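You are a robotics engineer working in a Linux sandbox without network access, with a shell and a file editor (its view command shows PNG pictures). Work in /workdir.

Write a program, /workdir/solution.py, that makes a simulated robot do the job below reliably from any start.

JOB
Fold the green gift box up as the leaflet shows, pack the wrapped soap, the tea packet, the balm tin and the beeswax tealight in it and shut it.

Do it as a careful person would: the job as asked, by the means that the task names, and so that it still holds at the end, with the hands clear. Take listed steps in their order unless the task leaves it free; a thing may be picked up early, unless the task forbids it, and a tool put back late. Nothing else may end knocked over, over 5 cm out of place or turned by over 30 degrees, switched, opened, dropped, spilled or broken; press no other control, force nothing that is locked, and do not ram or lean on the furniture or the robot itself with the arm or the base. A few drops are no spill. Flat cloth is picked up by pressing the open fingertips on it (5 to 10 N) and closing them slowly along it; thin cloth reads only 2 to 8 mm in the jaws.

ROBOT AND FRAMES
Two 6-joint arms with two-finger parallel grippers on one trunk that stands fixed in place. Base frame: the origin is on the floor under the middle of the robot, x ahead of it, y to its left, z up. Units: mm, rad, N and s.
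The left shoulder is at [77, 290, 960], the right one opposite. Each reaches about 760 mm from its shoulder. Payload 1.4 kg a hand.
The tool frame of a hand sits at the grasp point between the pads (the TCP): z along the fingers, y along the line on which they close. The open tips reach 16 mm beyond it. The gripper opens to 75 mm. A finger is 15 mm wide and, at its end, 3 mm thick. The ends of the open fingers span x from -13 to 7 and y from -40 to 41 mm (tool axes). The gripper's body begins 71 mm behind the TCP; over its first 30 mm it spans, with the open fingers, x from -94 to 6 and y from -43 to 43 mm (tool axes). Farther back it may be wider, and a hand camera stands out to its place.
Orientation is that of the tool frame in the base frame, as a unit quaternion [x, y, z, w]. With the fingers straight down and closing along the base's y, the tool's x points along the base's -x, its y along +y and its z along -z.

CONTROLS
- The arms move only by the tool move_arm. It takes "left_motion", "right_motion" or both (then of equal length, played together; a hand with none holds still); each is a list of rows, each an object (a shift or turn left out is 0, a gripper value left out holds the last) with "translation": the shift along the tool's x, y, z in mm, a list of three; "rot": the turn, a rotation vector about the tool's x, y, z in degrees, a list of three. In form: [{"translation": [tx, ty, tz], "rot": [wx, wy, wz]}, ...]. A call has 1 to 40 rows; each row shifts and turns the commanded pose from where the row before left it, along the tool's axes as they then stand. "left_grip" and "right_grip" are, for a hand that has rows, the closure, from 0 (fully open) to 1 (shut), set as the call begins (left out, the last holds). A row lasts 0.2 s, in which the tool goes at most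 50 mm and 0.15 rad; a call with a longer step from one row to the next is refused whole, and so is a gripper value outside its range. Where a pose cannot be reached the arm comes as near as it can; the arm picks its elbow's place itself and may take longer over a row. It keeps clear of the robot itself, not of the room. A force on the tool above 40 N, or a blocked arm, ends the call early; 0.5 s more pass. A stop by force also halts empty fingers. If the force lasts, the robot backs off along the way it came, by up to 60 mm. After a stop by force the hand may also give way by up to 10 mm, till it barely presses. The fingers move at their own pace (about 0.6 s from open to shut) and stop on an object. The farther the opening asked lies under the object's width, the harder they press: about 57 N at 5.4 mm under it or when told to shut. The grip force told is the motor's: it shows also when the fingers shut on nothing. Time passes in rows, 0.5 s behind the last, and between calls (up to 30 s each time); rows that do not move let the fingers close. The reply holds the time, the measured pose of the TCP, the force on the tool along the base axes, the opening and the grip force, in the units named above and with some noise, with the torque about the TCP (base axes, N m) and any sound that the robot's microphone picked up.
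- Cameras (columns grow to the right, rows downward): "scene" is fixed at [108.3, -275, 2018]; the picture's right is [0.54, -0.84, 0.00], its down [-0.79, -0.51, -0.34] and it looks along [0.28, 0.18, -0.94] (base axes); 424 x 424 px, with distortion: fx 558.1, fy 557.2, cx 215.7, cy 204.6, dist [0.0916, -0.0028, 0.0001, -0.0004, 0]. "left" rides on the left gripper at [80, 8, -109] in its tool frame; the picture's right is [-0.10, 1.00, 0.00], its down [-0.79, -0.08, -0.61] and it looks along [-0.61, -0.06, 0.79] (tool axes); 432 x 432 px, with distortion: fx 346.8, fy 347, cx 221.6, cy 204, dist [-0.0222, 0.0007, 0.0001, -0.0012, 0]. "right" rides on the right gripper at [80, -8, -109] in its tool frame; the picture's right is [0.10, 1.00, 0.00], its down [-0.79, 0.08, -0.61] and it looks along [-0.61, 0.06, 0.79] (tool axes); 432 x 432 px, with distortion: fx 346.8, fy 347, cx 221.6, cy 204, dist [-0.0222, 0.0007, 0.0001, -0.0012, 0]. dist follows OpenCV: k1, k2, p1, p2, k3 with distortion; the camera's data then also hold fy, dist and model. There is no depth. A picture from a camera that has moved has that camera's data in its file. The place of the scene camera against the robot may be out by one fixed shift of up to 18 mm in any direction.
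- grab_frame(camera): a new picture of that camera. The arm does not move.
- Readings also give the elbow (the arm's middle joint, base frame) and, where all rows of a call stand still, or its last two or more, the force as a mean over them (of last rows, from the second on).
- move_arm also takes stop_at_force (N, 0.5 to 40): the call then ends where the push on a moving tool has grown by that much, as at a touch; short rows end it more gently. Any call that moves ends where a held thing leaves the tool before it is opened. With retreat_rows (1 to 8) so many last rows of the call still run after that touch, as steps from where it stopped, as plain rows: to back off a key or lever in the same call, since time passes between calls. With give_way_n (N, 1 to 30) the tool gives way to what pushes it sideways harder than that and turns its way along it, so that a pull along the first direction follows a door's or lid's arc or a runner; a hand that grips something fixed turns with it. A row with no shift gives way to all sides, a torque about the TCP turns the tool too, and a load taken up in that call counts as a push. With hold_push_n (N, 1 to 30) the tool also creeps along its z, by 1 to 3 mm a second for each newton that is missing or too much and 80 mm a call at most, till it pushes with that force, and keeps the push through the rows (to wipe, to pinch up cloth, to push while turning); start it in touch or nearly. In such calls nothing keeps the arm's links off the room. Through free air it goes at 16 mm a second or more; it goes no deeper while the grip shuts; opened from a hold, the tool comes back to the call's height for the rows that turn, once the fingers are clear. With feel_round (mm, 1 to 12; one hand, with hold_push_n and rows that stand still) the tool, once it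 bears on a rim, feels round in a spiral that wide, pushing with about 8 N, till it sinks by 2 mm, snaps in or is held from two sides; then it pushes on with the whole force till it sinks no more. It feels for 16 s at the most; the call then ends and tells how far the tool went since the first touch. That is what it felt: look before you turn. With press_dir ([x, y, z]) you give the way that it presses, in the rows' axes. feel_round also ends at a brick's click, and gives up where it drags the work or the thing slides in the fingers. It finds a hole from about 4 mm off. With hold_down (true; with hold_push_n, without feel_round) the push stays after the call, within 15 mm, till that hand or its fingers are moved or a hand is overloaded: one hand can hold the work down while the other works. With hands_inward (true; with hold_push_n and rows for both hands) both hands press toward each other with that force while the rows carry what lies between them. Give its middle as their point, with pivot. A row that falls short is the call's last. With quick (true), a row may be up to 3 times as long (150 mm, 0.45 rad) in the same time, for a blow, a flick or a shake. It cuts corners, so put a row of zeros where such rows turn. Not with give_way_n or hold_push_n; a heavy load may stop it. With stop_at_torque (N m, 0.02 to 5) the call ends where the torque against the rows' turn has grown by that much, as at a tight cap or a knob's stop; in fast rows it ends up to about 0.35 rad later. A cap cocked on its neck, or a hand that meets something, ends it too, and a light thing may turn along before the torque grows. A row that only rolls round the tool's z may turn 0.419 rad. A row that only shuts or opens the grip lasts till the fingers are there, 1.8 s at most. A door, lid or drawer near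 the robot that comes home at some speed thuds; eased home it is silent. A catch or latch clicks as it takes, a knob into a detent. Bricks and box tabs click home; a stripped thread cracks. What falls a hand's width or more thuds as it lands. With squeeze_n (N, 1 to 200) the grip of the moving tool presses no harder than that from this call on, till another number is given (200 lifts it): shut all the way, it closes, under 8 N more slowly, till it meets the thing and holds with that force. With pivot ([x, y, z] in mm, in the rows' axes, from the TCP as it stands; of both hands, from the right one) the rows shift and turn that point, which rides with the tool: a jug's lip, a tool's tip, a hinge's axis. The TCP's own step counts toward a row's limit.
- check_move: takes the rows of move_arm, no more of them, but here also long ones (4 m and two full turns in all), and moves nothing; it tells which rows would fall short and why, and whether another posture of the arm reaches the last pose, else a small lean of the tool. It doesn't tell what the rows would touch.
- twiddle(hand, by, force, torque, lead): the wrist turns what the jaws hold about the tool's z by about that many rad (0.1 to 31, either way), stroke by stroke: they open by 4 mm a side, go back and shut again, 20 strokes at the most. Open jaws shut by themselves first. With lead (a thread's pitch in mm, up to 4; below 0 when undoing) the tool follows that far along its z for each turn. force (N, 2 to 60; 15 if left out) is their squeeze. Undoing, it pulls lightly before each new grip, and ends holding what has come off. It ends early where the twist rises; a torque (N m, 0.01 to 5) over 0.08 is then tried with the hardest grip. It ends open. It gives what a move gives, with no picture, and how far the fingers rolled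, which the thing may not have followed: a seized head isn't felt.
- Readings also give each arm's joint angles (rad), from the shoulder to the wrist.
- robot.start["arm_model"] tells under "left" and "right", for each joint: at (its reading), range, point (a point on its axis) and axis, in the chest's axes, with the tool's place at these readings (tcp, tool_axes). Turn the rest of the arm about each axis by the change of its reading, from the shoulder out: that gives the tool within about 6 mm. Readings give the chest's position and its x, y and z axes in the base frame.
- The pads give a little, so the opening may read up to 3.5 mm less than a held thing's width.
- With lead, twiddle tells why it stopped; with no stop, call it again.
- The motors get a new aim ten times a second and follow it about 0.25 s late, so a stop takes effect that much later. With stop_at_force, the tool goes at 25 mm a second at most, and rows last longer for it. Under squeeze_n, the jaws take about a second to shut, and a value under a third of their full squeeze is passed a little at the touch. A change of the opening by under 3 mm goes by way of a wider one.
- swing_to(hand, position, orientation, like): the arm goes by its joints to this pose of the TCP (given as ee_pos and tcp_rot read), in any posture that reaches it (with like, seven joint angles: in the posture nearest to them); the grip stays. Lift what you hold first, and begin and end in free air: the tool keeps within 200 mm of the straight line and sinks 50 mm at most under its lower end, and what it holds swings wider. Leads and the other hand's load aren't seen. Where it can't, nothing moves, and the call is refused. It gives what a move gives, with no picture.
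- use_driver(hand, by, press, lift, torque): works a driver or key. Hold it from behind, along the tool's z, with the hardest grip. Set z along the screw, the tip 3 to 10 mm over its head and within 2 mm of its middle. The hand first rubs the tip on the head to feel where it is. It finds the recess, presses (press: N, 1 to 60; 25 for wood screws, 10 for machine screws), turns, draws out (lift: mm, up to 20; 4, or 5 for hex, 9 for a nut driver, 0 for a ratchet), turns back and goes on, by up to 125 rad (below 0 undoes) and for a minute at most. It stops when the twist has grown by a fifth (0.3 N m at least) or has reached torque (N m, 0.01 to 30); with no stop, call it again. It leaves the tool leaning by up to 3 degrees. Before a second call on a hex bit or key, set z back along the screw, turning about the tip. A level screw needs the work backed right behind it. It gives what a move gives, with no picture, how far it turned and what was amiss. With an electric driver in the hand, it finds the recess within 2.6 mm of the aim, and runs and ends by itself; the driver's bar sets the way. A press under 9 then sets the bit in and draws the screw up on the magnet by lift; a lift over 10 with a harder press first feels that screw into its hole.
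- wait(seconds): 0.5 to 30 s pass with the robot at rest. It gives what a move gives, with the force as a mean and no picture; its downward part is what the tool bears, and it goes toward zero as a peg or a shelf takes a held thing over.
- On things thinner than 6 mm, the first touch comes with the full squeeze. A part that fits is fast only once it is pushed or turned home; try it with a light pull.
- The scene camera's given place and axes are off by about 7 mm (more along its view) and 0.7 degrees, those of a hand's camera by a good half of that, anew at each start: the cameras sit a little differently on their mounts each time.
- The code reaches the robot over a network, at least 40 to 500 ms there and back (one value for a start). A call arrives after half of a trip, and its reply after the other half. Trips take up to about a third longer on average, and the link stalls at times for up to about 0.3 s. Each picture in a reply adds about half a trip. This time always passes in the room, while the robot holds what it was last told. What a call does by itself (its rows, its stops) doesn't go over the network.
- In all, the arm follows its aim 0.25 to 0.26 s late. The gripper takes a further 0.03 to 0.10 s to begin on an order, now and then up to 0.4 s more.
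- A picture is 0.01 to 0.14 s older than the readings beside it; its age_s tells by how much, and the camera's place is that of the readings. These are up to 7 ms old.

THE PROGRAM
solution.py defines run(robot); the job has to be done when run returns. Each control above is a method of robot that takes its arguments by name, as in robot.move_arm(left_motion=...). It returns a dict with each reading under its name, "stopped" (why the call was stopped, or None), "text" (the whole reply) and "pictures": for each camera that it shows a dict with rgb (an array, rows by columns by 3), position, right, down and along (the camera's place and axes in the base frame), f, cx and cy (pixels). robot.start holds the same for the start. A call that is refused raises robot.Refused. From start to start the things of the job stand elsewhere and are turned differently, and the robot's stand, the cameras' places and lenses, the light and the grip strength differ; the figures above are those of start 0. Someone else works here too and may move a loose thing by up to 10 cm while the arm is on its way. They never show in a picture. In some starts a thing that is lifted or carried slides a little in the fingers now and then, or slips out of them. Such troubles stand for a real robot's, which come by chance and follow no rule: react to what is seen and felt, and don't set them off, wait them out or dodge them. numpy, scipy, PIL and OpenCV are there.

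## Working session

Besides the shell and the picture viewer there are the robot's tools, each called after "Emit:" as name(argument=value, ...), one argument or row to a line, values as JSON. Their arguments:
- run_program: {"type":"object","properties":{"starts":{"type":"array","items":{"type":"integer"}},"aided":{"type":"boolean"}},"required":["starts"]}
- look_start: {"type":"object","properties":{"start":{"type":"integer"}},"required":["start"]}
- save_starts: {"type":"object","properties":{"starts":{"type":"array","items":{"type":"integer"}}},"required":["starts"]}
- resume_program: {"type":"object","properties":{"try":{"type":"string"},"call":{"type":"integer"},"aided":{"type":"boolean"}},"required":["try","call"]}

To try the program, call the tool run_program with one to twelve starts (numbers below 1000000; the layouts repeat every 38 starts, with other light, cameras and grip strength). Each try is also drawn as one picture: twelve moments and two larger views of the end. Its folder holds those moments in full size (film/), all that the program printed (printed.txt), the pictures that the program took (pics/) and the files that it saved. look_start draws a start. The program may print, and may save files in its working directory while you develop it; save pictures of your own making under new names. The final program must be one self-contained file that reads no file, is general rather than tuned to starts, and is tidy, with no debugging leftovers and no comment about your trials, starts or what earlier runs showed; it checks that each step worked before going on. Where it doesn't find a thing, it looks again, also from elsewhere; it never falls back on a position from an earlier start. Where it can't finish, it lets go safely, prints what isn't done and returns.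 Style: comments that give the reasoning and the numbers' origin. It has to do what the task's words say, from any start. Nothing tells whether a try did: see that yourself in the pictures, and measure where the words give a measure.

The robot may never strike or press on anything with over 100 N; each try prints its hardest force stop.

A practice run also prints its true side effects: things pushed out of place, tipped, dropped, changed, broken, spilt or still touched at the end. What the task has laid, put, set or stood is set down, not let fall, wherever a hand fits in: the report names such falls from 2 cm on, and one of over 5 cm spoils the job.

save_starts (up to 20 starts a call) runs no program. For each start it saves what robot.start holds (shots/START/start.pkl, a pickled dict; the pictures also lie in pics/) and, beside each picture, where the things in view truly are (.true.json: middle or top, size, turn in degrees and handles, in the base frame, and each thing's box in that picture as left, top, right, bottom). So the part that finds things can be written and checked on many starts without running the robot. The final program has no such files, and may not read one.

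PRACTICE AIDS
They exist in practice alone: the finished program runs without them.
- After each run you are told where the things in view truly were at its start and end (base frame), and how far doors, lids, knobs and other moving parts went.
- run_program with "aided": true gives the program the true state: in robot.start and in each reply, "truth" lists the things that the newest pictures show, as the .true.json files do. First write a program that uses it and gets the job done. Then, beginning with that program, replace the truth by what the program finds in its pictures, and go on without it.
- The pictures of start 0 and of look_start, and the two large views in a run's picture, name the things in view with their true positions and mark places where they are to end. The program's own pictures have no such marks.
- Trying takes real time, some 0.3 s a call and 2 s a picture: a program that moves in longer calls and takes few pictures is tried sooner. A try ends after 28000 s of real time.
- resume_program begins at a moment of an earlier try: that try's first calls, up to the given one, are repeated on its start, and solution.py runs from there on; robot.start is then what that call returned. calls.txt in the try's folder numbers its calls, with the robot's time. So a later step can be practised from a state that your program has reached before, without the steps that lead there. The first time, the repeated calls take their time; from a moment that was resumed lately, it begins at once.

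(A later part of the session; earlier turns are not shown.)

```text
truly, at the start (base frame, mm): green gift box middle [427.0, -107.0, 731.0], turned 19.0 degrees; wrapped soap middle [451.0, 413.0, 739.0], turned -106.0 degrees; green gift box inside top [427.0, -105.0, 733.0], turned 19.0 degrees; tea packet middle [372.0, 429.0, 739.0], turned 104.0 degrees; balm tin middle [403.0, 279.0, 739.0], turned 47.0 degrees; beeswax tealight middle [508.0, 299.0, 738.0], turned -27.0 degrees; green gift box left lid wing middle [272.0, 36.0, 731.0], turned to 0.0 degrees (shut 90.0, open 0.0); green gift box left back ear middle [292.0, -54.0, 731.0], turned to 0.0 degrees (shut 90.0, open 0.0); mould tube middle [402.0, 520.0, 772.0], turned -90.0 degrees; green gift box lid middle [368.0, 66.0, 731.0], turned to -0.0 degrees (shut 90.0, open 0.0); green gift box back wall middle [397.0, -18.0, 731.0], turned to -0.0 degrees (shut 90.0, open 0.0); mould tube middle [487.0, 520.0, 772.0], turned -90.0 degrees; green gift box lid flap middle [341.0, 145.0, 731.0], turned to 0.0 degrees (shut 90.0, open 0.0); green gift box left side middle [322.0, -143.0, 731.0], turned to -0.0 degrees (shut 90.0, open 0.0); mould tube middle [402.0, 595.0, 772.0], turned -90.0 degrees; green gift box right lid wing middle [462.0, 101.0, 731.0], turned to 0.0 degrees (shut 90.0, open 0.0)
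truly, at the end (base frame, mm): green gift box middle [433.0, -121.0, 732.0], turned 30.0 degrees; wrapped soap middle [451.0, 413.0, 739.0], turned -106.0 degrees; green gift box inside top [432.0, -120.0, 733.0], turned 30.0 degrees; tea packet middle [372.0, 429.0, 739.0], turned 104.0 degrees; balm tin middle [403.0, 279.0, 739.0], turned 47.0 degrees; beeswax tealight middle [508.0, 299.0, 738.0], turned -27.0 degrees; green gift box left front ear middle [414.0, -213.0, 760.0], turned to 80.7 degrees (shut 90.0, open 0.0); green gift box left side middle [355.0, -166.0, 756.0], turned to 81.2 degrees (shut 90.0, open 0.0); green gift box inner wall middle [470.0, -186.0, 789.0], turned to -0.5 degrees (shut 90.0, open 0.0); green gift box wall top middle [481.0, -205.0, 772.0], turned to 90.4 degrees (shut 90.0, open 0.0); green gift box left back ear middle [346.0, -96.0, 760.0], turned to 91.3 degrees (shut 90.0, open 0.0); green gift box front wall middle [475.0, -194.0, 751.0], turned to 52.4 degrees (shut 90.0, open 0.0); green gift box lid flap middle [301.0, 110.0, 732.0], turned to 0.3 degrees (shut 90.0, open 0.0); mould tube middle [487.0, 520.0, 772.0], turned -90.0 degrees; green gift box right lid wing middle [429.0, 90.0, 732.0], turned to 0.3 degrees (shut 90.0, open 0.0); green gift box right front ear middle [523.0, -152.0, 761.0], turned to 78.7 degrees (shut 90.0, open 0.0)
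truly, parts that move: green gift box left lid wing turns from 90 (shut) to 0 (open) degrees: 0 at the start, 0 to 0.6 on the way, 0.4 at the end; green gift box left back ear turns from 90 (shut) to 0 (open) degrees: 0 at the start, -17.8 to 164.9 on the way, 91.3 at the end; green gift box lid turns from 90 (shut) to 0 (open) degrees: -0 at the start, -0.1 to 8.7 on the way, 0 at the end; green gift box back wall turns from 90 (shut) to 0 (open) degrees: -0 at the start, -11.8 to 3 on the way, -0.1 at the end; green gift box lid flap turns from 90 (shut) to 0 (open) degrees: 0 at the start, 0 to 0.5 on the way, 0.3 at the end; green gift box left side turns from 90 (shut) to 0 (open) degrees: -0 at the start, -0 to 143.2 on the way, 81.2 at the end; green gift box right lid wing turns from 90 (shut) to 0 (open) degrees: 0 at the start, 0 to 0.3 on the way, 0.3 at the end; green gift box left front ear turns from 90 (shut) to 0 (open) degrees: -0 at the start, -17.9 to 136 on the way, 80.7 at the end
Trouble: the fingers slip off the edge of the front
Trouble: the inner wall has caught between the fingers
Trouble: the inner wall does not go down
Trouble: the inner wall has caught between the fingers
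Trouble: the inner wall has caught between the fingers
Not done: the front does not stay folded
554 end front 52 top 90 side+ 90 side- 81 front ear+ 79 front ear- 81 back ear+ 90 back ear- 91 cpu 37

start 10: the program ran to its end; ended at 889 s after 474 calls; force stops 0; side effects: none; picture: runs/063_start10/film.png
truly, at the start (base frame, mm): green gift box middle [470.0, -253.0, 731.0], turned -3.0 degrees; wrapped soap middle [519.0, 236.0, 739.0], turned 41.0 degrees; green gift box inside top [470.0, -251.0, 733.0], turned -3.0 degrees; tea packet middle [334.0, 299.0, 739.0], turned 100.0 degrees; balm tin middle [383.0, 144.0, 739.0], turned 150.0 degrees; beeswax tealight middle [364.0, 62.0, 738.0], turned -12.0 degrees; green gift box left back ear middle [364.0, -155.0, 731.0], turned to 0.0 degrees (shut 90.0, open 0.0); green gift box left side middle [359.0, -248.0, 731.0], turned to 0.0 degrees (shut 90.0, open 0.0); green gift box left lid wing middle [378.0, -64.0, 731.0], turned to 0.0 degrees (shut 90.0, open 0.0); green gift box back wall middle [474.0, -159.0, 731.0], turned to -0.0 degrees (shut 90.0, open 0.0); green gift box left front ear middle [355.0, -343.0, 731.0], turned to -0.0 degrees (shut 90.0, open 0.0); green gift box lid middle [478.0, -71.0, 731.0], turned to -0.0 degrees (shut 90.0, open 0.0); mould tube middle [437.0, 420.0, 772.0], turned -90.0 degrees; green gift box front wall middle [466.0, -347.0, 731.0], turned to -0.0 degrees (shut 90.0, open 0.0); green gift box lid flap middle [482.0, 13.0, 731.0], turned to 0.0 degrees (shut 90.0, open 0.0); green gift box wall top middle [465.0, -375.0, 731.0], turned to -0.0 degrees (shut 90.0, open 0.0)
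truly, at the end (base frame, mm): green gift box middle [376.0, -165.0, 732.0], turned -16.0 degrees; green gift box inside top [377.0, -163.0, 733.0], turned -16.0 degrees; balm tin middle [646.0, 229.0, 739.0], turned -130.0 degrees; beeswax tealight middle [502.0, 334.0, 738.0], turned -8.0 degrees; green gift box inner wall middle [355.0, -238.0, 791.0], turned to 0.1 degrees (shut 90.0, open 0.0); green gift box wall top middle [350.0, -258.0, 773.0], turned to 85.8 degrees (shut 90.0, open 0.0); mould tube middle [352.0, 420.0, 772.0], turned -90.0 degrees; green gift box left front ear middle [296.0, -216.0, 761.0], turned to 79.3 degrees (shut 90.0, open 0.0); green gift box front wall middle [353.0, -246.0, 751.0], turned to 52.1 degrees (shut 90.0, open 0.0); green gift box right front ear middle [418.0, -251.0, 761.0], turned to 78.4 degrees (shut 90.0, open 0.0); mould tube middle [437.0, 420.0, 772.0], turned -90.0 degrees; mould tube middle [352.0, 495.0, 772.0], turned -90.0 degrees; green gift box left side middle [288.0, -140.0, 756.0], turned to 79.4 degrees (shut 90.0, open 0.0); mould tube middle [437.0, 495.0, 772.0], turned -90.0 degrees; green gift box right side middle [464.0, -190.0, 756.0], turned to 78.1 degrees (shut 90.0, open 0.0); wick pin middle [582.0, 403.0, 800.0], turned -90.0 degrees
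truly, parts that move: green gift box left back ear turns from 90 (shut) to 0 (open) degrees: 0 at the start, -23.3 to 166 on the way, 87.5 at the end; green gift box left side turns from 90 (shut) to 0 (open) degrees: 0 at the start, 0 to 145.4 on the way, 79.4 at the end; green gift box left lid wing turns from 90 (shut) to 0 (open) degrees: 0 at the start, 0 to 0.6 on the way, 0.5 at the end; green gift box back wall turns from 90 (shut) to 0 (open) degrees: -0 at the start, -1 to 3.1 on the way, -0 at the end; green gift box left front ear turns from 90 (shut) to 0 (open) degrees: -0 at the start, -23.3 to 132.1 on the way, 79.3 at the end; green gift box lid turns from 90 (shut) to 0 (open) degrees: -0 at the start, -0.2 to 0.8 on the way, 0.1 at the end; green gift box front wall turns from 90 (shut) to 0 (open) degrees: -0 at the start, -0.1 to 93.7 on the way, 52.1 at the end; green gift box lid flap turns from 90 (shut) to 0 (open) degrees: 0 at the start, 0 to 0.4 on the way, 0.3 at the end
Trouble: the inner wall has caught between the fingers
Trouble: the inner wall has caught between the fingers
Trouble: the inner wall has caught between the fingers
Trouble: the inner wall has caught between the fingers
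Trouble: the inner wall has caught between the fingers
Trouble: the inner wall has caught between the fingers
Not done: the front does not stay folded
474 end front 52 top 86 side+ 78 side- 79 front ear+ 78 front ear- 79 back ear+ 90 back ear- 88 cpu 66

start 11: the program ran to its end; ended at 905 s after 527 calls; force stops 0; side effects: none; picture: runs/063_start11/film.png
truly, at the start (base frame, mm): green gift box middle [459.0, -260.0, 731.0], turned 163.0 degrees; wrapped soap middle [594.0, -7.0, 739.0], turned -37.0 degrees; green gift box inside top [459.0, -262.0, 733.0], turned 163.0 degrees; tea packet middle [495.0, 124.0, 739.0], turned 27.0 degrees; balm tin middle [410.0, 72.0, 739.0], turned -4.0 degrees; beeswax tealight middle [359.0, -2.0, 738.0], turned 4.0 degrees; mould tube middle [402.0, 395.0, 772.0], turned -90.0 degrees; green gift box right side middle [353.0, -228.0, 731.0], turned to 0.0 degrees (shut 90.0, open 0.0); green gift box right front ear middle [381.0, -137.0, 731.0], turned to -0.0 degrees (shut 90.0, open 0.0); mould tube middle [487.0, 395.0, 772.0], turned -90.0 degrees; mould tube middle [402.0, 320.0, 772.0], turned -90.0 degrees; green gift box right back ear middle [326.0, -317.0, 731.0], turned to 0.0 degrees (shut 90.0, open 0.0); pouring pan middle [372.0, 600.0, 737.0], turned -90.0 degrees; green gift box front wall middle [487.0, -171.0, 731.0], turned to -0.0 degrees (shut 90.0, open 0.0); mould tube middle [487.0, 320.0, 772.0], turned -90.0 degrees; wick bar middle [452.0, 600.0, 736.0], turned -90.0 degrees
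truly, at the end (base frame, mm): green gift box middle [335.0, -112.0, 732.0], turned 167.0 degrees; wrapped soap middle [594.0, -7.0, 739.0], turned -37.0 degrees; green gift box inside top [335.0, -114.0, 733.0], turned 167.0 degrees; tea packet middle [495.0, 124.0, 739.0], turned 27.0 degrees; balm tin middle [485.0, 235.0, 739.0], turned -144.0 degrees; beeswax tealight middle [623.0, 164.0, 738.0], turned 84.0 degrees; mould tube middle [402.0, 320.0, 772.0], turned -90.0 degrees; mould tube middle [402.0, 395.0, 772.0], turned -90.0 degrees; green gift box lid middle [296.0, -290.0, 731.0], turned to 0.0 degrees (shut 90.0, open 0.0); green gift box lid flap middle [277.0, -372.0, 732.0], turned to 0.3 degrees (shut 90.0, open 0.0); green gift box left lid wing middle [393.0, -315.0, 732.0], turned to 0.2 degrees (shut 90.0, open 0.0); green gift box right lid wing middle [197.0, -271.0, 732.0], turned to 0.1 degrees (shut 90.0, open 0.0); green gift box left back ear middle [383.0, -191.0, 760.0], turned to 88.0 degrees (shut 90.0, open 0.0); green gift box back wall middle [315.0, -204.0, 732.0], turned to -0.0 degrees (shut 90.0, open 0.0); green gift box right back ear middle [258.0, -162.0, 761.0], turned to 90.8 degrees (shut 90.0, open 0.0); mould tube middle [487.0, 320.0, 772.0], turned -90.0 degrees
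truly, parts that move: green gift box right side turns from 90 (shut) to 0 (open) degrees: 0 at the start, 0 to 143.6 on the way, 77.8 at the end; green gift box right front ear turns from 90 (shut) to 0 (open) degrees: -0 at the start, -18.4 to 133.6 on the way, 78.4 at the end; green gift box right back ear turns from 90 (shut) to 0 (open) degrees: 0 at the start, -18.4 to 166.4 on the way, 90.8 at the end; green gift box front wall turns from 90 (shut) to 0 (open) degrees: -0 at the start, -0.4 to 94.5 on the way, 52.6 at the end; green gift box right lid wing turns from 90 (shut) to 0 (open) degrees: 0 at the start, 0 to 0.2 on the way, 0.1 at the end; green gift box lid turns from 90 (shut) to 0 (open) degrees: -0 at the start, -0.2 to 0.3 on the way, 0 at the end; green gift box back wall turns from 90 (shut) to 0 (open) degrees: -0 at the start, -0.7 to 1.8 on the way, -0 at the end; green gift box lid flap turns from 90 (shut) to 0 (open) degrees: 0 at the start, 0 to 0.5 on the way, 0.3 at the end
Trouble: the inner wall has caught between the fingers
Trouble: the inner wall has caught between the fingers
Trouble: the inner wall does not go down
Trouble: the inner wall does not go down
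Trouble: the inner wall does not go down
Trouble: the inner wall does not go down
Not done: the front does not stay folded
527 end front 53 top 89 side+ 78 side- 80 front ear+ 78 front ear- 80 back ear+ 91 back ear- 88 cpu 34

start 12: the program ran to its end; ended at 2657 s after 1084 calls; force stops 0; side effects: none; picture: runs/063_start12/film.png
truly, at the start (base frame, mm): green gift box middle [425.0, -170.0, 731.0], turned 1.0 degrees; wrapped soap middle [308.0, 174.0, 739.0], turned -108.0 degrees; green gift box inside top [425.0, -168.0, 733.0], turned 1.0 degrees; tea packet middle [390.0, 345.0, 739.0], turned -138.0 degrees; balm tin middle [602.0, 174.0, 739.0], turned 54.0 degrees; beeswax tealight middle [405.0, 193.0, 738.0], turned 47.0 degrees; green gift box left back ear middle [312.0, -79.0, 731.0], turned to 0.0 degrees (shut 90.0, open 0.0); green gift box left side middle [314.0, -172.0, 731.0], turned to 0.0 degrees (shut 90.0, open 0.0); green gift box back wall middle [423.0, -76.0, 731.0], turned to -0.0 degrees (shut 90.0, open 0.0); green gift box lid flap middle [419.0, 96.0, 731.0], turned to 0.0 degrees (shut 90.0, open 0.0); green gift box left lid wing middle [321.0, 13.0, 731.0], turned to 0.0 degrees (shut 90.0, open 0.0); green gift box left front ear middle [316.0, -267.0, 731.0], turned to -0.0 degrees (shut 90.0, open 0.0); green gift box lid middle [421.0, 12.0, 731.0], turned to -0.0 degrees (shut 90.0, open 0.0); green gift box front wall middle [427.0, -264.0, 731.0], turned to -0.0 degrees (shut 90.0, open 0.0); green gift box wall top middle [428.0, -291.0, 731.0], turned to -0.0 degrees (shut 90.0, open 0.0); green gift box right back ear middle [534.0, -74.0, 731.0], turned to 0.0 degrees (shut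 90.0, open 0.0)
truly, at the end (base frame, mm): green gift box middle [366.0, -210.0, 731.0], turned 2.0 degrees; green gift box wall top middle [368.0, -276.0, 781.0], turned to 88.2 degrees (shut 90.0, open 0.0); mould tube middle [352.0, 420.0, 772.0], turned -90.0 degrees; green gift box front wall middle [368.0, -279.0, 756.0], turned to 89.4 degrees (shut 90.0, open 0.0); green gift box inner wall middle [368.0, -272.0, 757.0], turned to 91.0 degrees (shut 90.0, open 0.0); green gift box lid flap middle [367.0, -267.0, 754.0], turned to 84.4 degrees (shut 90.0, open 0.0); green gift box left side middle [279.0, -212.0, 756.0], turned to 89.8 degrees (shut 90.0, open 0.0); green gift box left lid wing middle [285.0, -207.0, 759.0], turned to 92.4 degrees (shut 90.0, open 0.0); green gift box lid middle [366.0, -203.0, 777.0], turned to 95.2 degrees (shut 90.0, open 0.0); mould tube middle [352.0, 495.0, 772.0], turned -90.0 degrees; mould tube middle [437.0, 420.0, 772.0], turned -90.0 degrees; mould tube middle [437.0, 495.0, 772.0], turned -90.0 degrees; green gift box back wall middle [364.0, -140.0, 756.0], turned to 87.6 degrees (shut 90.0, open 0.0); green gift box right side middle [452.0, -207.0, 756.0], turned to 89.8 degrees (shut 90.0, open 0.0); pouring pan middle [322.0, 700.0, 737.0], turned -90.0 degrees; wick bar middle [402.0, 700.0, 736.0], turned -90.0 degrees
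truly, parts that move: green gift box left back ear turns from 90 (shut) to 0 (open) degrees: 0 at the start, -11.4 to 161 on the way, 89.4 at the end; green gift box left side turns from 90 (shut) to 0 (open) degrees: 0 at the start, 0 to 140.9 on the way, 89.8 at the end; green gift box back wall turns from 90 (shut) to 0 (open) degrees: -0 at the start, -2.8 to 90.6 on the way, 87.6 at the end; green gift box lid flap turns from 90 (shut) to 0 (open) degrees: 0 at the start, 0 to 118.2 on the way, 84.4 at the end; green gift box left lid wing turns from 90 (shut) to 0 (open) degrees: 0 at the start, 0 to 165.6 on the way, 92.4 at the end; green gift box left front ear turns from 90 (shut) to 0 (open) degrees: -0 at the start, -11.4 to 131.7 on the way, 89.6 at the end; green gift box lid turns from 90 (shut) to 0 (open) degrees: -0 at the start, -0.3 to 95.3 on the way, 95.2 at the end; green gift box front wall turns from 90 (shut) to 0 (open) degrees: -0 at the start, -0.1 to 93.6 on the way, 89.4 at the end
Trouble: the inner wall has caught between the fingers
Trouble: the inner wall has caught between the fingers
Trouble: the inner wall has caught between the fingers
Trouble: the inner wall does not go down
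Trouble: the soap was not found
Trouble: the soap was not found
Trouble: the soap was not found
Trouble: the soap was not found
Trouble: the soap was not found
Trouble: the soap was not found
Trouble: the soap was not found
Trouble: the soap was not found
Trouble: the soap was not found
Not done: the soap was not found
1084 end front 89 top 88 inner 91 back 88 lid 95 flap 84 side+ 90 side- 90 front ear+ 90 front ear- 90 back ear+ 89 back ear- 89 wing+ 90 wing- 92 cpu 75

start 13: the program ran to its end; ended at 998 s after 501 calls; force stops 0; side effects: none; picture: runs/063_start13/film.png
truly, at the start (base frame, mm): green gift box middle [372.0, -176.0, 731.0], turned 9.0 degrees; wrapped soap middle [520.0, 62.0, 739.0], turned -35.0 degrees; green gift box inside top [372.0, -174.0, 733.0], turned 9.0 degrees; tea packet middle [337.0, 174.0, 739.0], turned 0.0 degrees; balm tin middle [350.0, 286.0, 739.0], turned -37.0 degrees; beeswax tealight middle [544.0, 157.0, 738.0], turned -145.0 degrees; mould tube middle [352.0, 370.0, 772.0], turned -90.0 degrees; green gift box lid flap middle [333.0, 87.0, 731.0], turned to 0.0 degrees (shut 90.0, open 0.0); mould tube middle [437.0, 370.0, 772.0], turned -90.0 degrees; green gift box left back ear middle [249.0, -100.0, 731.0], turned to 0.0 degrees (shut 90.0, open 0.0); green gift box left lid wing middle [245.0, -8.0, 731.0], turned to 0.0 degrees (shut 90.0, open 0.0); green gift box back wall middle [358.0, -83.0, 731.0], turned to -0.0 degrees (shut 90.0, open 0.0); green gift box lid middle [345.0, 4.0, 731.0], turned to -0.0 degrees (shut 90.0, open 0.0); mould tube middle [352.0, 445.0, 772.0], turned -90.0 degrees; green gift box left side middle [262.0, -193.0, 731.0], turned to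 -0.0 degrees (shut 90.0, open 0.0); green gift box right lid wing middle [444.0, 22.0, 731.0], turned to 0.0 degrees (shut 90.0, open 0.0)
truly, at the end (base frame, mm): green gift box middle [380.0, -112.0, 732.0], turned 1.0 degrees; wrapped soap middle [610.0, -446.0, 739.0], turned -149.0 degrees; green gift box inside top [380.0, -110.0, 733.0], turned 1.0 degrees; tea packet middle [505.0, -444.0, 739.0], turned 179.0 degrees; balm tin middle [295.0, 255.0, 739.0], turned -42.0 degrees; beeswax tealight middle [650.0, 254.0, 738.0], turned -66.0 degrees; mould tube middle [352.0, 370.0, 772.0], turned -90.0 degrees; green gift box inner wall middle [382.0, -194.0, 790.0], turned to 1.0 degrees (shut 90.0, open 0.0); green gift box wall top middle [382.0, -212.0, 770.0], turned to 84.0 degrees (shut 90.0, open 0.0); green gift box left front ear middle [317.0, -186.0, 762.0], turned to 75.6 degrees (shut 90.0, open 0.0); green gift box front wall middle [382.0, -198.0, 750.0], turned to 47.0 degrees (shut 90.0, open 0.0); green gift box right front ear middle [444.0, -183.0, 761.0], turned to 77.3 degrees (shut 90.0, open 0.0); green gift box lid flap middle [375.0, 154.0, 732.0], turned to 0.4 degrees (shut 90.0, open 0.0); green gift box left side middle [288.0, -114.0, 756.0], turned to 77.4 degrees (shut 90.0, open 0.0); wick pin middle [582.0, 353.0, 800.0], turned -90.0 degrees; wick pin middle [582.0, 387.0, 800.0], turned -90.0 degrees
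truly, parts that move: green gift box lid flap turns from 90 (shut) to 0 (open) degrees: 0 at the start, 0 to 0.5 on the way, 0.4 at the end; green gift box left back ear turns from 90 (shut) to 0 (open) degrees: 0 at the start, -17.9 to 164.1 on the way, 84 at the end; green gift box left lid wing turns from 90 (shut) to 0 (open) degrees: 0 at the start, 0 to 0.9 on the way, 0.8 at the end; green gift box back wall turns from 90 (shut) to 0 (open) degrees: -0 at the start, -2.1 to 5.8 on the way, -0 at the end; green gift box lid turns from 90 (shut) to 0 (open) degrees: -0 at the start, -0.1 to 3.7 on the way, 0.2 at the end; green gift box left side turns from 90 (shut) to 0 (open) degrees: -0 at the start, -0 to 143.8 on the way, 77.4 at the end; green gift box right lid wing turns from 90 (shut) to 0 (open) degrees: 0 at the start, 0 to 0.8 on the way, 0.8 at the end; green gift box inner wall turns from 90 (shut) to 0 (open) degrees: -0 at the start, -0 to 15.1 on the way, 1 at the end
Trouble: the hands are in each other's way
Trouble: the inner wall has caught between the fingers
Trouble: the inner wall has caught between the fingers
Trouble: the inner wall has caught between the fingers
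Trouble: the inner wall has caught between the fingers
Trouble: the inner wall has caught between the fingers
Trouble: the inner wall has caught between the fingers
Not done: the front does not stay folded
501 end front 47 top 84 side+ 79 side- 77 front ear+ 77 front ear- 76 back ear+ 88 back ear- 84 cpu 44

start 14: the program ran to its end; ended at 592 s after 287 calls; force stops 0; side effects: none; picture: runs/063_start14/film.png
truly, at the start (base frame, mm): green gift box middle [412.0, -141.0, 731.0], turned -2.0 degrees; wrapped soap middle [252.0, 290.0, 739.0], turned 83.0 degrees; green gift box inside top [412.0, -140.0, 733.0], turned -2.0 degrees; tea packet middle [275.0, 384.0, 739.0], turned 22.0 degrees; balm tin middle [401.0, 272.0, 739.0], turned 18.0 degrees; beeswax tealight middle [267.0, 197.0, 738.0], turned 31.0 degrees; mould tube middle [387.0, 520.0, 772.0], turned -90.0 degrees; mould tube middle [302.0, 520.0, 772.0], turned -90.0 degrees; green gift box left back ear middle [305.0, -44.0, 731.0], turned to 0.0 degrees (shut 90.0, open 0.0); green gift box left lid wing middle [319.0, 47.0, 731.0], turned to 0.0 degrees (shut 90.0, open 0.0); mould tube middle [387.0, 595.0, 772.0], turned -90.0 degrees; green gift box left side middle [301.0, -137.0, 731.0], turned to 0.0 degrees (shut 90.0, open 0.0); mould tube middle [302.0, 595.0, 772.0], turned -90.0 degrees; green gift box back wall middle [416.0, -48.0, 731.0], turned to -0.0 degrees (shut 90.0, open 0.0); green gift box lid middle [419.0, 41.0, 731.0], turned to -0.0 degrees (shut 90.0, open 0.0); green gift box lid flap middle [422.0, 125.0, 731.0], turned to 0.0 degrees (shut 90.0, open 0.0)
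truly, at the end (base frame, mm): green gift box middle [418.0, -158.0, 732.0], turned 15.0 degrees; wrapped soap middle [252.0, 290.0, 739.0], turned 83.0 degrees; green gift box inside top [417.0, -157.0, 733.0], turned 15.0 degrees; tea packet middle [275.0, 384.0, 739.0], turned 22.0 degrees; balm tin middle [401.0, 272.0, 739.0], turned 18.0 degrees; beeswax tealight middle [267.0, 197.0, 738.0], turned 31.0 degrees; green gift box left front ear middle [377.0, -247.0, 760.0], turned to 71.7 degrees (shut 90.0, open 0.0); green gift box left side middle [330.0, -182.0, 756.0], turned to 81.2 degrees (shut 90.0, open 0.0); green gift box wall top middle [450.0, -276.0, 732.0], turned to 0.4 degrees (shut 90.0, open 0.0); green gift box front wall middle [442.0, -249.0, 732.0], turned to 0.2 degrees (shut 90.0, open 0.0); green gift box inner wall middle [457.0, -302.0, 732.0], turned to 0.2 degrees (shut 90.0, open 0.0); green gift box right front ear middle [499.0, -212.0, 762.0], turned to 74.2 degrees (shut 90.0, open 0.0); green gift box left back ear middle [339.0, -111.0, 760.0], turned to 88.0 degrees (shut 90.0, open 0.0); green gift box right side middle [506.0, -134.0, 756.0], turned to 76.6 degrees (shut 90.0, open 0.0); green gift box right back ear middle [463.0, -77.0, 762.0], turned to 89.5 degrees (shut 90.0, open 0.0); green gift box left lid wing middle [272.0, -6.0, 732.0], turned to 0.3 degrees (shut 90.0, open 0.0)
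truly, parts that move: green gift box left back ear turns from 90 (shut) to 0 (open) degrees: 0 at the start, -17.9 to 163.1 on the way, 88 at the end; green gift box left lid wing turns from 90 (shut) to 0 (open) degrees: 0 at the start, 0 to 0.3 on the way, 0.3 at the end; green gift box left side turns from 90 (shut) to 0 (open) degrees: 0 at the start, 0 to 142.9 on the way, 81.2 at the end; green gift box back wall turns from 90 (shut) to 0 (open) degrees: -0 at the start, -13.5 to 2.6 on the way, -0.6 at the end; green gift box lid turns from 90 (shut) to 0 (open) degrees: -0 at the start, -0.1 to 10 on the way, 0.5 at the end; green gift box lid flap turns from 90 (shut) to 0 (open) degrees: 0 at the start, 0 to 0.5 on the way, 0.5 at the end; green gift box inner wall turns from 90 (shut) to 0 (open) degrees: -0 at the start, -0 to 0.3 on the way, 0.2 at the end; green gift box left front ear turns from 90 (shut) to 0 (open) degrees: -0 at the start, -17.9 to 133 on the way, 71.7 at the end
Trouble: there is no way to shift the box
Trouble: there is no way to shift the box
287 end side+ 77 side- 81 front ear+ 74 front ear- 72 back ear+ 90 back ear- 88 cpu 47

start 15: the program ran to its end; ended at 853 s after 444 calls; force stops 0; side effects: none; picture: runs/063_start15/film.png
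truly, at the start (base frame, mm): green gift box middle [413.0, -266.0, 731.0], turned -6.0 degrees; wrapped soap middle [564.0, 200.0, 739.0], turned -159.0 degrees; green gift box inside top [413.0, -264.0, 733.0], turned -6.0 degrees; tea packet middle [467.0, 210.0, 739.0], turned -41.0 degrees; balm tin middle [425.0, 87.0, 739.0], turned 109.0 degrees; beeswax tealight middle [360.0, 185.0, 738.0], turned 95.0 degrees; green gift box lid flap middle [439.0, -1.0, 731.0], turned to 0.0 degrees (shut 90.0, open 0.0); mould tube middle [402.0, 370.0, 772.0], turned -90.0 degrees; green gift box left back ear middle [312.0, -162.0, 731.0], turned to 0.0 degrees (shut 90.0, open 0.0); green gift box left lid wing middle [331.0, -71.0, 731.0], turned to 0.0 degrees (shut 90.0, open 0.0); mould tube middle [487.0, 370.0, 772.0], turned -90.0 degrees; green gift box left side middle [302.0, -255.0, 731.0], turned to -0.0 degrees (shut 90.0, open 0.0); green gift box lid middle [431.0, -85.0, 731.0], turned to -0.0 degrees (shut 90.0, open 0.0); green gift box back wall middle [422.0, -173.0, 731.0], turned to -0.0 degrees (shut 90.0, open 0.0); wick pin middle [632.0, 353.0, 800.0], turned -90.0 degrees; green gift box right lid wing middle [531.0, -92.0, 731.0], turned to 0.0 degrees (shut 90.0, open 0.0)
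truly, at the end (base frame, mm): green gift box middle [394.0, -146.0, 732.0], turned -15.0 degrees; wrapped soap middle [564.0, 200.0, 739.0], turned -159.0 degrees; green gift box inside top [395.0, -144.0, 733.0], turned -15.0 degrees; tea packet middle [467.0, 210.0, 739.0], turned -41.0 degrees; balm tin middle [379.0, 289.0, 739.0], turned 129.0 degrees; beeswax tealight middle [360.0, 185.0, 738.0], turned 95.0 degrees; green gift box inner wall middle [374.0, -220.0, 792.0], turned to -0.3 degrees (shut 90.0, open 0.0); mould tube middle [402.0, 370.0, 772.0], turned -90.0 degrees; green gift box wall top middle [369.0, -239.0, 773.0], turned to 84.2 degrees (shut 90.0, open 0.0); green gift box left front ear middle [316.0, -197.0, 760.0], turned to 80.4 degrees (shut 90.0, open 0.0); mould tube middle [402.0, 445.0, 772.0], turned -90.0 degrees; green gift box front wall middle [372.0, -227.0, 751.0], turned to 51.9 degrees (shut 90.0, open 0.0); green gift box right front ear middle [436.0, -230.0, 761.0], turned to 79.7 degrees (shut 90.0, open 0.0); mould tube middle [487.0, 370.0, 772.0], turned -90.0 degrees; green gift box left side middle [307.0, -122.0, 756.0], turned to 80.9 degrees (shut 90.0, open 0.0); mould tube middle [487.0, 445.0, 772.0], turned -90.0 degrees
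truly, parts that move: green gift box lid flap turns from 90 (shut) to 0 (open) degrees: 0 at the start, 0 to 0.4 on the way, 0.4 at the end; green gift box left back ear turns from 90 (shut) to 0 (open) degrees: 0 at the start, -25.2 to 163.2 on the way, 89 at the end; green gift box left lid wing turns from 90 (shut) to 0 (open) degrees: 0 at the start, 0 to 0.8 on the way, 0.7 at the end; green gift box left side turns from 90 (shut) to 0 (open) degrees: -0 at the start, -0 to 146 on the way, 80.9 at the end; green gift box lid turns from 90 (shut) to 0 (open) degrees: -0 at the start, -0.1 to 0.8 on the way, 0.2 at the end; green gift box back wall turns from 90 (shut) to 0 (open) degrees: -0 at the start, -0.6 to 2.5 on the way, -0 at the end; green gift box right lid wing turns from 90 (shut) to 0 (open) degrees: 0 at the start, 0 to 0.6 on the way, 0.6 at the end; green gift box left front ear turns from 90 (shut) to 0 (open) degrees: -0 at the start, -25.3 to 132.2 on the way, 80.4 at the end
Trouble: the inner wall has caught between the fingers
Trouble: the inner wall has caught between the fingers
Trouble: the inner wall has caught between the fingers
Trouble: the inner wall has caught between the fingers
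Trouble: the inner wall has caught between the fingers
Trouble: the inner wall has caught between the fingers
Not done: the front does not stay folded
444 end front 52 top 84 side+ 80 side- 81 front ear+ 80 front ear- 80 back ear+ 90 back ear- 89 cpu 36
```

```bash
cd /workdir; for s in 2 4 6 7 12; do echo "== $s"; grep -A400 -m1 'plan RollIn' runs/063_start$s/lines.txt | grep -vE 'confirm|state' | head -42 | cut -c1-190 | sed 's/front ear/fe/g'; done
```

```text
== 2
350 plan RollIn front 12 ('right', (-1, 25), ((0, 110, 3.0), 57))
362   upright | front 92 top 61 inner -0 fe+ 111 fe- 112 side+ 76 side- 75
363 say Trouble: the inner wall has caught between the fingers
371 box 0.81 [357. -43.] 2 front 52 top 89 inner -5 | off [-4.  1.] 1 top=85 inner=0
371 plan RollIn front 6 ('right', (-1, 15), ((0, 95, 3.0), 54))
381   upright | front 92 top 63 inner 0 fe+ 110 fe- 111 side+ 78 side- 78
382 say Trouble: the inner wall has caught between the fingers
390 box 0.81 [355. -40.] 0 front 52 top 89 | off [-4.  0.] 0 top=85 inner=0
390 plan RollIn front 4 ('right', (-1, 25), ((0, 95, 3.0), 49))
401   upright | front 90 top 63 inner 0 fe+ 107 fe- 108 side+ 79 side- 77
402 say Trouble: the inner wall has caught between the fingers
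410 box 0.81 [352. -35.] -1 front 52 top 87 | off [-4.  1.] -0 
410 plan RollIn front -0 ('right', (-1, 15), ((0, 110, 3.0), 49))
420   upright | front 93 top 63 inner 0 fe+ 111 fe- 112 side+ 79 side- 78
422   down 6 N aim 35 tip 59 | front 94 top 68 inner 6 fe+ 116 fe- 116
423   down 8 N aim 36 tip 57 | front 93 top 69 inner 6 fe+ 117 fe- 117
424   down 10 N aim 38 tip 56 | front 93 top 71 inner 8 fe+ 118 fe- 118
425   down 13 N aim 38 tip 55 | front 93 top 72 inner 9 fe+ 118 fe- 118
426   down 16 N aim 38 tip 54 | front 92 top 74 inner 10 fe+ 118 fe- 118
427   down 18 N aim 38 tip 52 | front 92 top 75 inner 10 fe+ 119 fe- 119
428   down 18 N aim 38 tip 52 | front 92 top 77 inner 10 fe+ 119 fe- 119
429   down 18 N aim 38 tip 51 | front 92 top 79 inner 10 fe+ 119 fe- 120
430 stopped stopped in row 2 (right hand): the force on the tool passed its limit at 40 N (the readings are from after the stop); th
431   down 16 N aim 38 tip 45 | front 92 top 89 inner 5 fe+ 120 fe- 120
432   down 18 N aim 33 tip 44 | front 92 top 89 inner 5 fe+ 120 fe- 120
433   down 18 N aim 32 tip 43 | front 92 top 89 inner 5 fe+ 120 fe- 120
434   down 18 N aim 31 tip 43 | front 92 top 89 inner 5 fe+ 120 fe- 120
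434 say Trouble: the inner wall does not go down
442 box 0.86 [351. -32.] -1 front 53 top 93 inner -8 | off [-4.  1.] 1 top=85 inner=2
442 plan RollIn front -1 ('right', (-1, 25), ((0, 95, 3.0), 49))
453   upright | front 93 top 63 inner 0 fe+ 111 fe- 112 side+ 79 side- 78
454 say Trouble: the inner wall has caught between the fingers
462 box 0.83 [350. -28.] -2 front 53 top 89 | off [-3.  1.] 1 top=85 inner=0
462 plan RollIn front -2 ('right', (-1, 0), ((0, 110, 3.0), 54))
473   upright | front 92 top 63 inner 0 fe+ 109 fe- 110 side+ 79 side- 78
474 say Trouble: the inner wall has caught between the fingers
482 box 0.81 [349. -26.] -3 front 53 top 89 | off [-4.  0.] 0 top=85 inner=0 lid=0
482 say Not done: the front does not stay folded
483 end front 53 top 85 side+ 79 side- 78 fe+ 79 fe- 78 back ear+ 88 back ear- 92 cpu 38
== 4
291 plan RollIn front 12 ('right', (-1, 25), ((0, 110, 3.0), 54))
301   upright | front 90 top 61 inner -0 fe+ 109 fe- 109 side+ 75 side- 74
302 say Trouble: the inner wall has caught between the fingers
311 box 0.84 [461. -84.] 374 front 49 top 87 inner -3 side- 79 | off [ 4. -2.] -1 fe+=78 fe-=78
311 plan RollIn front 7 ('right', (-1, 25), ((0, 95, 3.0), 49))
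321   upright | front 92 top 63 inner 0 fe+ 110 fe- 109 side+ 78 side- 79
322 say Trouble: the inner wall has caught between the fingers
331 box 0.84 [460. -80.] 374 front 52 top 89 | off [ 4. -2.] -0 top=86 inner=-0 fe+=78
331 plan RollIn front 8 ('right', (-1, 15), ((0, 110, 3.0), 57))
340   upright | front 93 top 63 inner -0 fe+ 110 fe- 110 side+ 79 side- 80
341 say Trouble: the inner wall has caught between the fingers
350 box 0.82 [459. -76.] 374 front 52 top 90 | off [ 4. -3.] -0 top=86 inner=-0 fe+=79
350 plan RollIn front 4 ('right', (-1, 15), ((0, 110, 3.0), 57))
359   upright | front 93 top 64 inner 0 fe+ 110 fe- 110 side+ 79 side- 79
360 say Trouble: the inner wall has caught between the fingers
369 box 0.82 [458. -71.] 374 front 52 top 90 | off [ 4. -3.] -0 top=86 inner=-0 fe+=79
369 plan RollIn front 2 ('right', (-1, 25), ((0, 95, 3.0), 54))
379   upright | front 92 top 64 inner -0 fe+ 110 fe- 109 side+ 79 side- 80
380 say Trouble: the inner wall has caught between the fingers
390 box 0.82 [458. -65.] 374 front 53 top 89 | off [ 4. -3.] -1 top=86 inner=-0 fe+=79
390 plan RollIn front -1 ('right', (-1, 15), ((0, 110, 3.0), 59))
400   upright | front 92 top 64 inner -0 fe+ 109 fe- 109 side+ 79 side- 80
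401 say Trouble: the inner wall has caught between the fingers
410 box 0.82 [457. -61.] 374 front 53 top 88 | off [ 4. -3.] -1 inner=-0 fe+=79
410 say Not done: the front does not stay folded
411 end front 52 top 86 side+ 79 side- 80 fe+ 79 fe- 80 back ear+ 90 back ear- 91 cpu 69
== 6
332 plan RollIn front 11 ('right', (-1, 25), ((0, 110, 3.0), 49))
342   upright | front 93 top 64 inner 1 fe+ 113 fe- 111 side+ 78 side- 80
344   down 6 N aim 34 tip 60 | front 93 top 71 inner 5 fe+ 115 fe- 115
345   down 8 N aim 37 tip 58 | front 93 top 73 inner 6 fe+ 116 fe- 116
346   down 10 N aim 38 tip 55 | front 92 top 74 inner 8 fe+ 117 fe- 116
347   down 13 N aim 38 tip 53 | front 92 top 75 inner 10 fe+ 117 fe- 117
348   down 16 N aim 38 tip 51 | front 92 top 77 inner 10 fe+ 117 fe- 117
349   down 18 N aim 40 tip 49 | front 91 top 87 inner 8 fe+ 117 fe- 116
350   down 18 N aim 40 tip 49 | front 91 top 87 inner 8 fe+ 116 fe- 116
351   down 18 N aim 40 tip 49 | front 91 top 87 inner 8 fe+ 116 fe- 116
352   down 18 N aim 40 tip 48 | front 91 top 87 inner 8 fe+ 116 fe- 115
353   down 18 N aim 40 tip 48 | front 91 top 87 inner 8 fe+ 116 fe- 115
354   down 18 N aim 40 tip 48 | front 91 top 87 inner 8 fe+ 115 fe- 115
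355   down 18 N aim 40 tip 48 | front 91 top 87 inner 8 fe+ 115 fe- 115
355 say Trouble: the inner wall does not go down
363 box 0.79 [402. -92.] 4 front 52 top 92 | off [-10.   4.] 0 top=87 inner=3 wing-=0
363 plan RollIn front 5 ('right', (-1, 15), ((0, 95, 3.0), 59))
373   upright | front 92 top 67 inner 2 fe+ 111 fe- 107 side+ 80 side- 82
375   down 3 N aim 36 tip 58 | front 92 top 73 inner 6 fe+ 109 fe- 109
376   down 6 N aim 35 tip 56 | front 92 top 75 inner 8 fe+ 109 fe- 109
377   down 6 N aim 38 tip 47 | front 91 top 91 inner 8 fe+ 104 fe- 104
378   down 8 N aim 34 tip 44 | front 91 top 91 inner 10 fe+ 104 fe- 104
379   down 10 N aim 32 tip 43 | front 91 top 90 inner 13 fe+ 103 fe- 103
380   down 13 N aim 31 tip 42 | front 91 top 89 inner 16 fe+ 102 fe- 102
381   down 16 N aim 31 tip 39 | front 91 top 88 inner 21 fe+ 101 fe- 101
382   down 18 N aim 35 tip 39 | front 91 top 87 inner 25 fe+ 100 fe- 100
383   down 18 N aim 35 tip 39 | front 91 top 88 inner 24 fe+ 99 fe- 99
384   down 18 N aim 35 tip 39 | front 91 top 89 inner 24 fe+ 99 fe- 99
385   down 18 N aim 35 tip 39 | front 91 top 90 inner 23 fe+ 98 fe- 98
386   down 18 N aim 35 tip 39 | front 91 top 91 inner 22 fe+ 98 fe- 98
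386 say Trouble: the inner wall does not go down
394 box 0.87 [403. -88.] 5 front 53 top 94 | off [-10.   4.] -0 top=86 inner=10
394 plan RollIn front 5 ('right', (-1, 25), ((0, 95, 3.0), 54))
402   upright | front 92 top 66 inner 9 fe+ 110 fe- 106 side+ 80 side- 83
404   down 3 N aim 36 tip 59 | front 92 top 68 inner 12 fe+ 110 fe- 109
405   down 6 N aim 36 tip 57 | front 92 top 69 inner 14 fe+ 110 fe- 110
406   down 6 N aim 38 tip 48 | front 91 top 83 inner 16 fe+ 106 fe- 106
407   down 6 N aim 36 tip 44 | front 91 top 86 inner 19 fe+ 103 fe- 104
408   down 8 N aim 32 tip 43 | front 91 top 86 inner 21 fe+ 102 fe- 103
409   down 10 N aim 31 tip 40 | front 91 top 86 inner 25 fe+ 101 fe- 102
410   down 13 N aim 30 tip 37 | front 91 top 85 inner 31 fe+ 100 fe- 100
411   down 16 N aim 36 tip 37 | front 91 top 86 inner 34 fe+ 97 fe- 98
== 7
355 plan RollIn front 12 ('right', (-1, 25), ((0, 110, 3.0), 49))
366   upright | front 91 top 63 inner 1 fe+ 110 fe- 108 side+ 77 side- 78
367 say Trouble: the inner wall has caught between the fingers
376 box 0.80 [ 439. -141.] 16 front 51 top 93 inner -7 | off [ 9. -0.] -0 top=87 inner=1 fe+=79 fe-=81
376 plan RollIn front 8 ('right', (-1, 15), ((0, 110, 3.0), 2))
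387   upright | front 92 top 66 inner 1 fe+ 110 fe- 106 side+ 80 side- 82
389   down 3 N aim 32 tip 47 | front 90 top 97 inner 6 fe+ 93 fe- 90
390   down 3 N aim 24 tip 40 | front 90 top 99 inner 14 fe+ 90 fe- 90
391   down 3 N aim 22 tip 35 | front 90 top 99 inner 22 fe+ 90 fe- 90
392   down 3 N aim 22 tip 28 | front 90 top 99 inner 32 fe+ 90 fe- 90
393   down 3 N aim 16 tip 12 | front 90 top 98 inner 41 fe+ 90 fe- 90
395   squeezed 8.4 50 N | front 90 top 74 inner 107
396   drawn 9.0 24 N z 12 | front 90 top 74 inner 106
397   heard: click, click
397   drawn 9.2 8 N z 11 | front 90 top 83 inner 98
398   opened | front 89 top 83 inner 96
403 box 0.84 [ 438. -138.] 16  | off [9. 1.] -0 top=83 inner=96 wing+=0
403 plan Lever wing+ 2 ('left', (-15, 1, 0), None)
411   rock -3 op 62.1 pin [1.4 0.5 2.4] | wing+ 1
412   rock -3 op 61.9 pin [1.5 0.5 2.4] | wing+ 1
413   rock 22 op 55.6 pin [2.2 1.5 2. ] | wing+ 38
414   rock 22 op 68.7 pin [7.5 0.7 1.4] | wing+ 14
415   rock -3 op 69.4 pin [9.1 0.4 1.5] | wing+ 14
416   rock -3 op 57.3 pin [ 4.6 -0.2  2.3] | wing+ 14
417   rock -3 op 51.9 pin [ 6.3 -0.2  2.3] | wing+ 15
418   rock 28 op 38.2 pin [12.3 -0.3  2.8] | wing+ 49
419   rock 28 op 69.3 pin [11.6 -0.8  1.7] | wing+ 23
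423 box 0.80 [ 440. -141.] 17 wing+ 24 | off [9. 0.] 0 top=83 inner=96 back ear-=92
423 plan Overfold wing+ -7 ('left', (15, 1, -15, -3), ((-32, 140, 3.0), 124))
432   push 65 [ 4.8  1.1 -6.6] | wing+ 55
433   push 100 [ 0.6  0.5 -2.9] | wing+ 98
435   push 130 [ 4.1 -0.3 -3.6] | wing+ 126
439   push 158 [-0.5 -1.4 -1. ] | wing+ 167
444 box 0.90 [ 440. -141.] 17 wing+ 95 | off [ 9. -0.] -0 top=83 inner=96
444 plan Lever wing- -40 (None, None, None)
444 best place [ 403. -250.] -30 6 value 30 of 180 72
444 shift ((15.0), 'right', (0, 1, 0), None) to [ 403. -250.  730.] -30.0
457 box 0.84 [ 404. -247.] -30  | off [ 8. -1.] -0 top=84
457 plan Lever wing- 6 ('right', (0, 1, -15), None)
465   rock -3 op 61.0 pin [-6.  -1.6 -1.8] | wing- 1
466   rock -3 op 61.0 pin [-5.9 -1.5 -2.1] | wing- 1
467   rock 22 op 56.6 pin [-5.  -0.1 -1.5] | wing- 38
== 12
265 plan RollIn front 12 ('right', (-1, 15), ((0, 110, 3.0), 2))
277   upright | front 89 top 64 inner -0 fe+ 108 fe- 109 side+ 76 side- 74
278 say Trouble: the inner wall has caught between the fingers
286 box 0.82 [ 390. -150.] -25 front 50 top 93 | off [13. -1.] -0 top=89 inner=0 fe+=79
286 plan RollIn front 6 ('right', (-1, 25), ((0, 110, 3.0), 2))
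296   upright | front 88 top 68 inner 0 fe+ 105 fe- 107 side+ 80 side- 77
297 say Trouble: the inner wall has caught between the fingers
305 box 0.78 [ 388. -142.] -26 front 50 top 92 | off [12. -1.] -0 top=89 inner=0 fe+=78
305 plan RollIn front 3 ('right', (-1, 15), ((0, 110, 3.0), 2))
315   upright | front 89 top 67 inner 0 fe+ 107 fe- 108 side+ 78 side- 77
316 say Trouble: the inner wall has caught between the fingers
324 box 0.78 [ 388. -137.] -27 front 50 top 94 | off [12. -1.] -0 top=89 inner=-0
324 plan RollIn front 0 ('right', (-1, 0), ((0, 110, 3.0), 7))
334   upright | front 91 top 66 inner 0 fe+ 110 fe- 110 side+ 78 side- 77
336   down 6 N aim 34 tip 58 | front 94 top 68 inner 5 fe+ 116 fe- 117
337   down 8 N aim 35 tip 57 | front 93 top 70 inner 6 fe+ 117 fe- 118
338   down 10 N aim 38 tip 56 | front 93 top 72 inner 8 fe+ 118 fe- 118
339   down 13 N aim 38 tip 55 | front 92 top 73 inner 9 fe+ 118 fe- 119
340   down 16 N aim 38 tip 54 | front 92 top 75 inner 9 fe+ 119 fe- 119
341   down 18 N aim 38 tip 53 | front 92 top 77 inner 9 fe+ 119 fe- 120
342   down 18 N aim 38 tip 52 | front 92 top 79 inner 9 fe+ 120 fe- 120
343   down 18 N aim 38 tip 48 | front 92 top 88 inner 6 fe+ 120 fe- 120
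344   down 18 N aim 36 tip 48 | front 92 top 88 inner 6 fe+ 120 fe- 120
345   down 18 N aim 36 tip 48 | front 92 top 88 inner 6 fe+ 120 fe- 120
346   down 18 N aim 36 tip 48 | front 92 top 88 inner 6 fe+ 119 fe- 120
347   down 18 N aim 36 tip 48 | front 92 top 88 inner 6 fe+ 119 fe- 119
347 say Trouble: the inner wall does not go down
355 box 0.77 [ 387. -134.] -28 front 52 top 93 | off [12. -2.] 0 top=89 inner=2
355 plan RollIn front -4 ('right', (-1, 25), ((0, 110, 3.0), 57))
366   upright | front 91 top 65 inner 0 fe+ 107 fe- 109 side+ 80 side- 78
368   down 3 N aim 31 tip 49 | front 91 top 88 inner 10 fe+ 100 fe- 102
369   down 3 N aim 27 tip 37 | front 90 top 99 inner 21 fe+ 90 fe- 94
370   down 3 N aim 20 tip 26 | front 90 top 99 inner 36 fe+ 90 fe- 91
371   down 3 N aim 13 tip 12 | front 90 top 99 inner 47 fe+ 90 fe- 90
373   squeezed 17.4 42 N | front 89 top 80 inner 87
374   drawn 17.6 22 N z 16 | front 89 top 79 inner 88
375   drawn 17.7 8 N z 15 | front 89 top 79 inner 89
376   opened | front 89 top 79 inner 89
378   squeezed 9.0 40 N | front 90 top 72 inner 109
379   drawn 9.0 22 N z 16 | front 90 top 72 inner 108
380   drawn 9.5 9 N z 15 | front 90 top 76 inner 104
381   heard: click, click
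```

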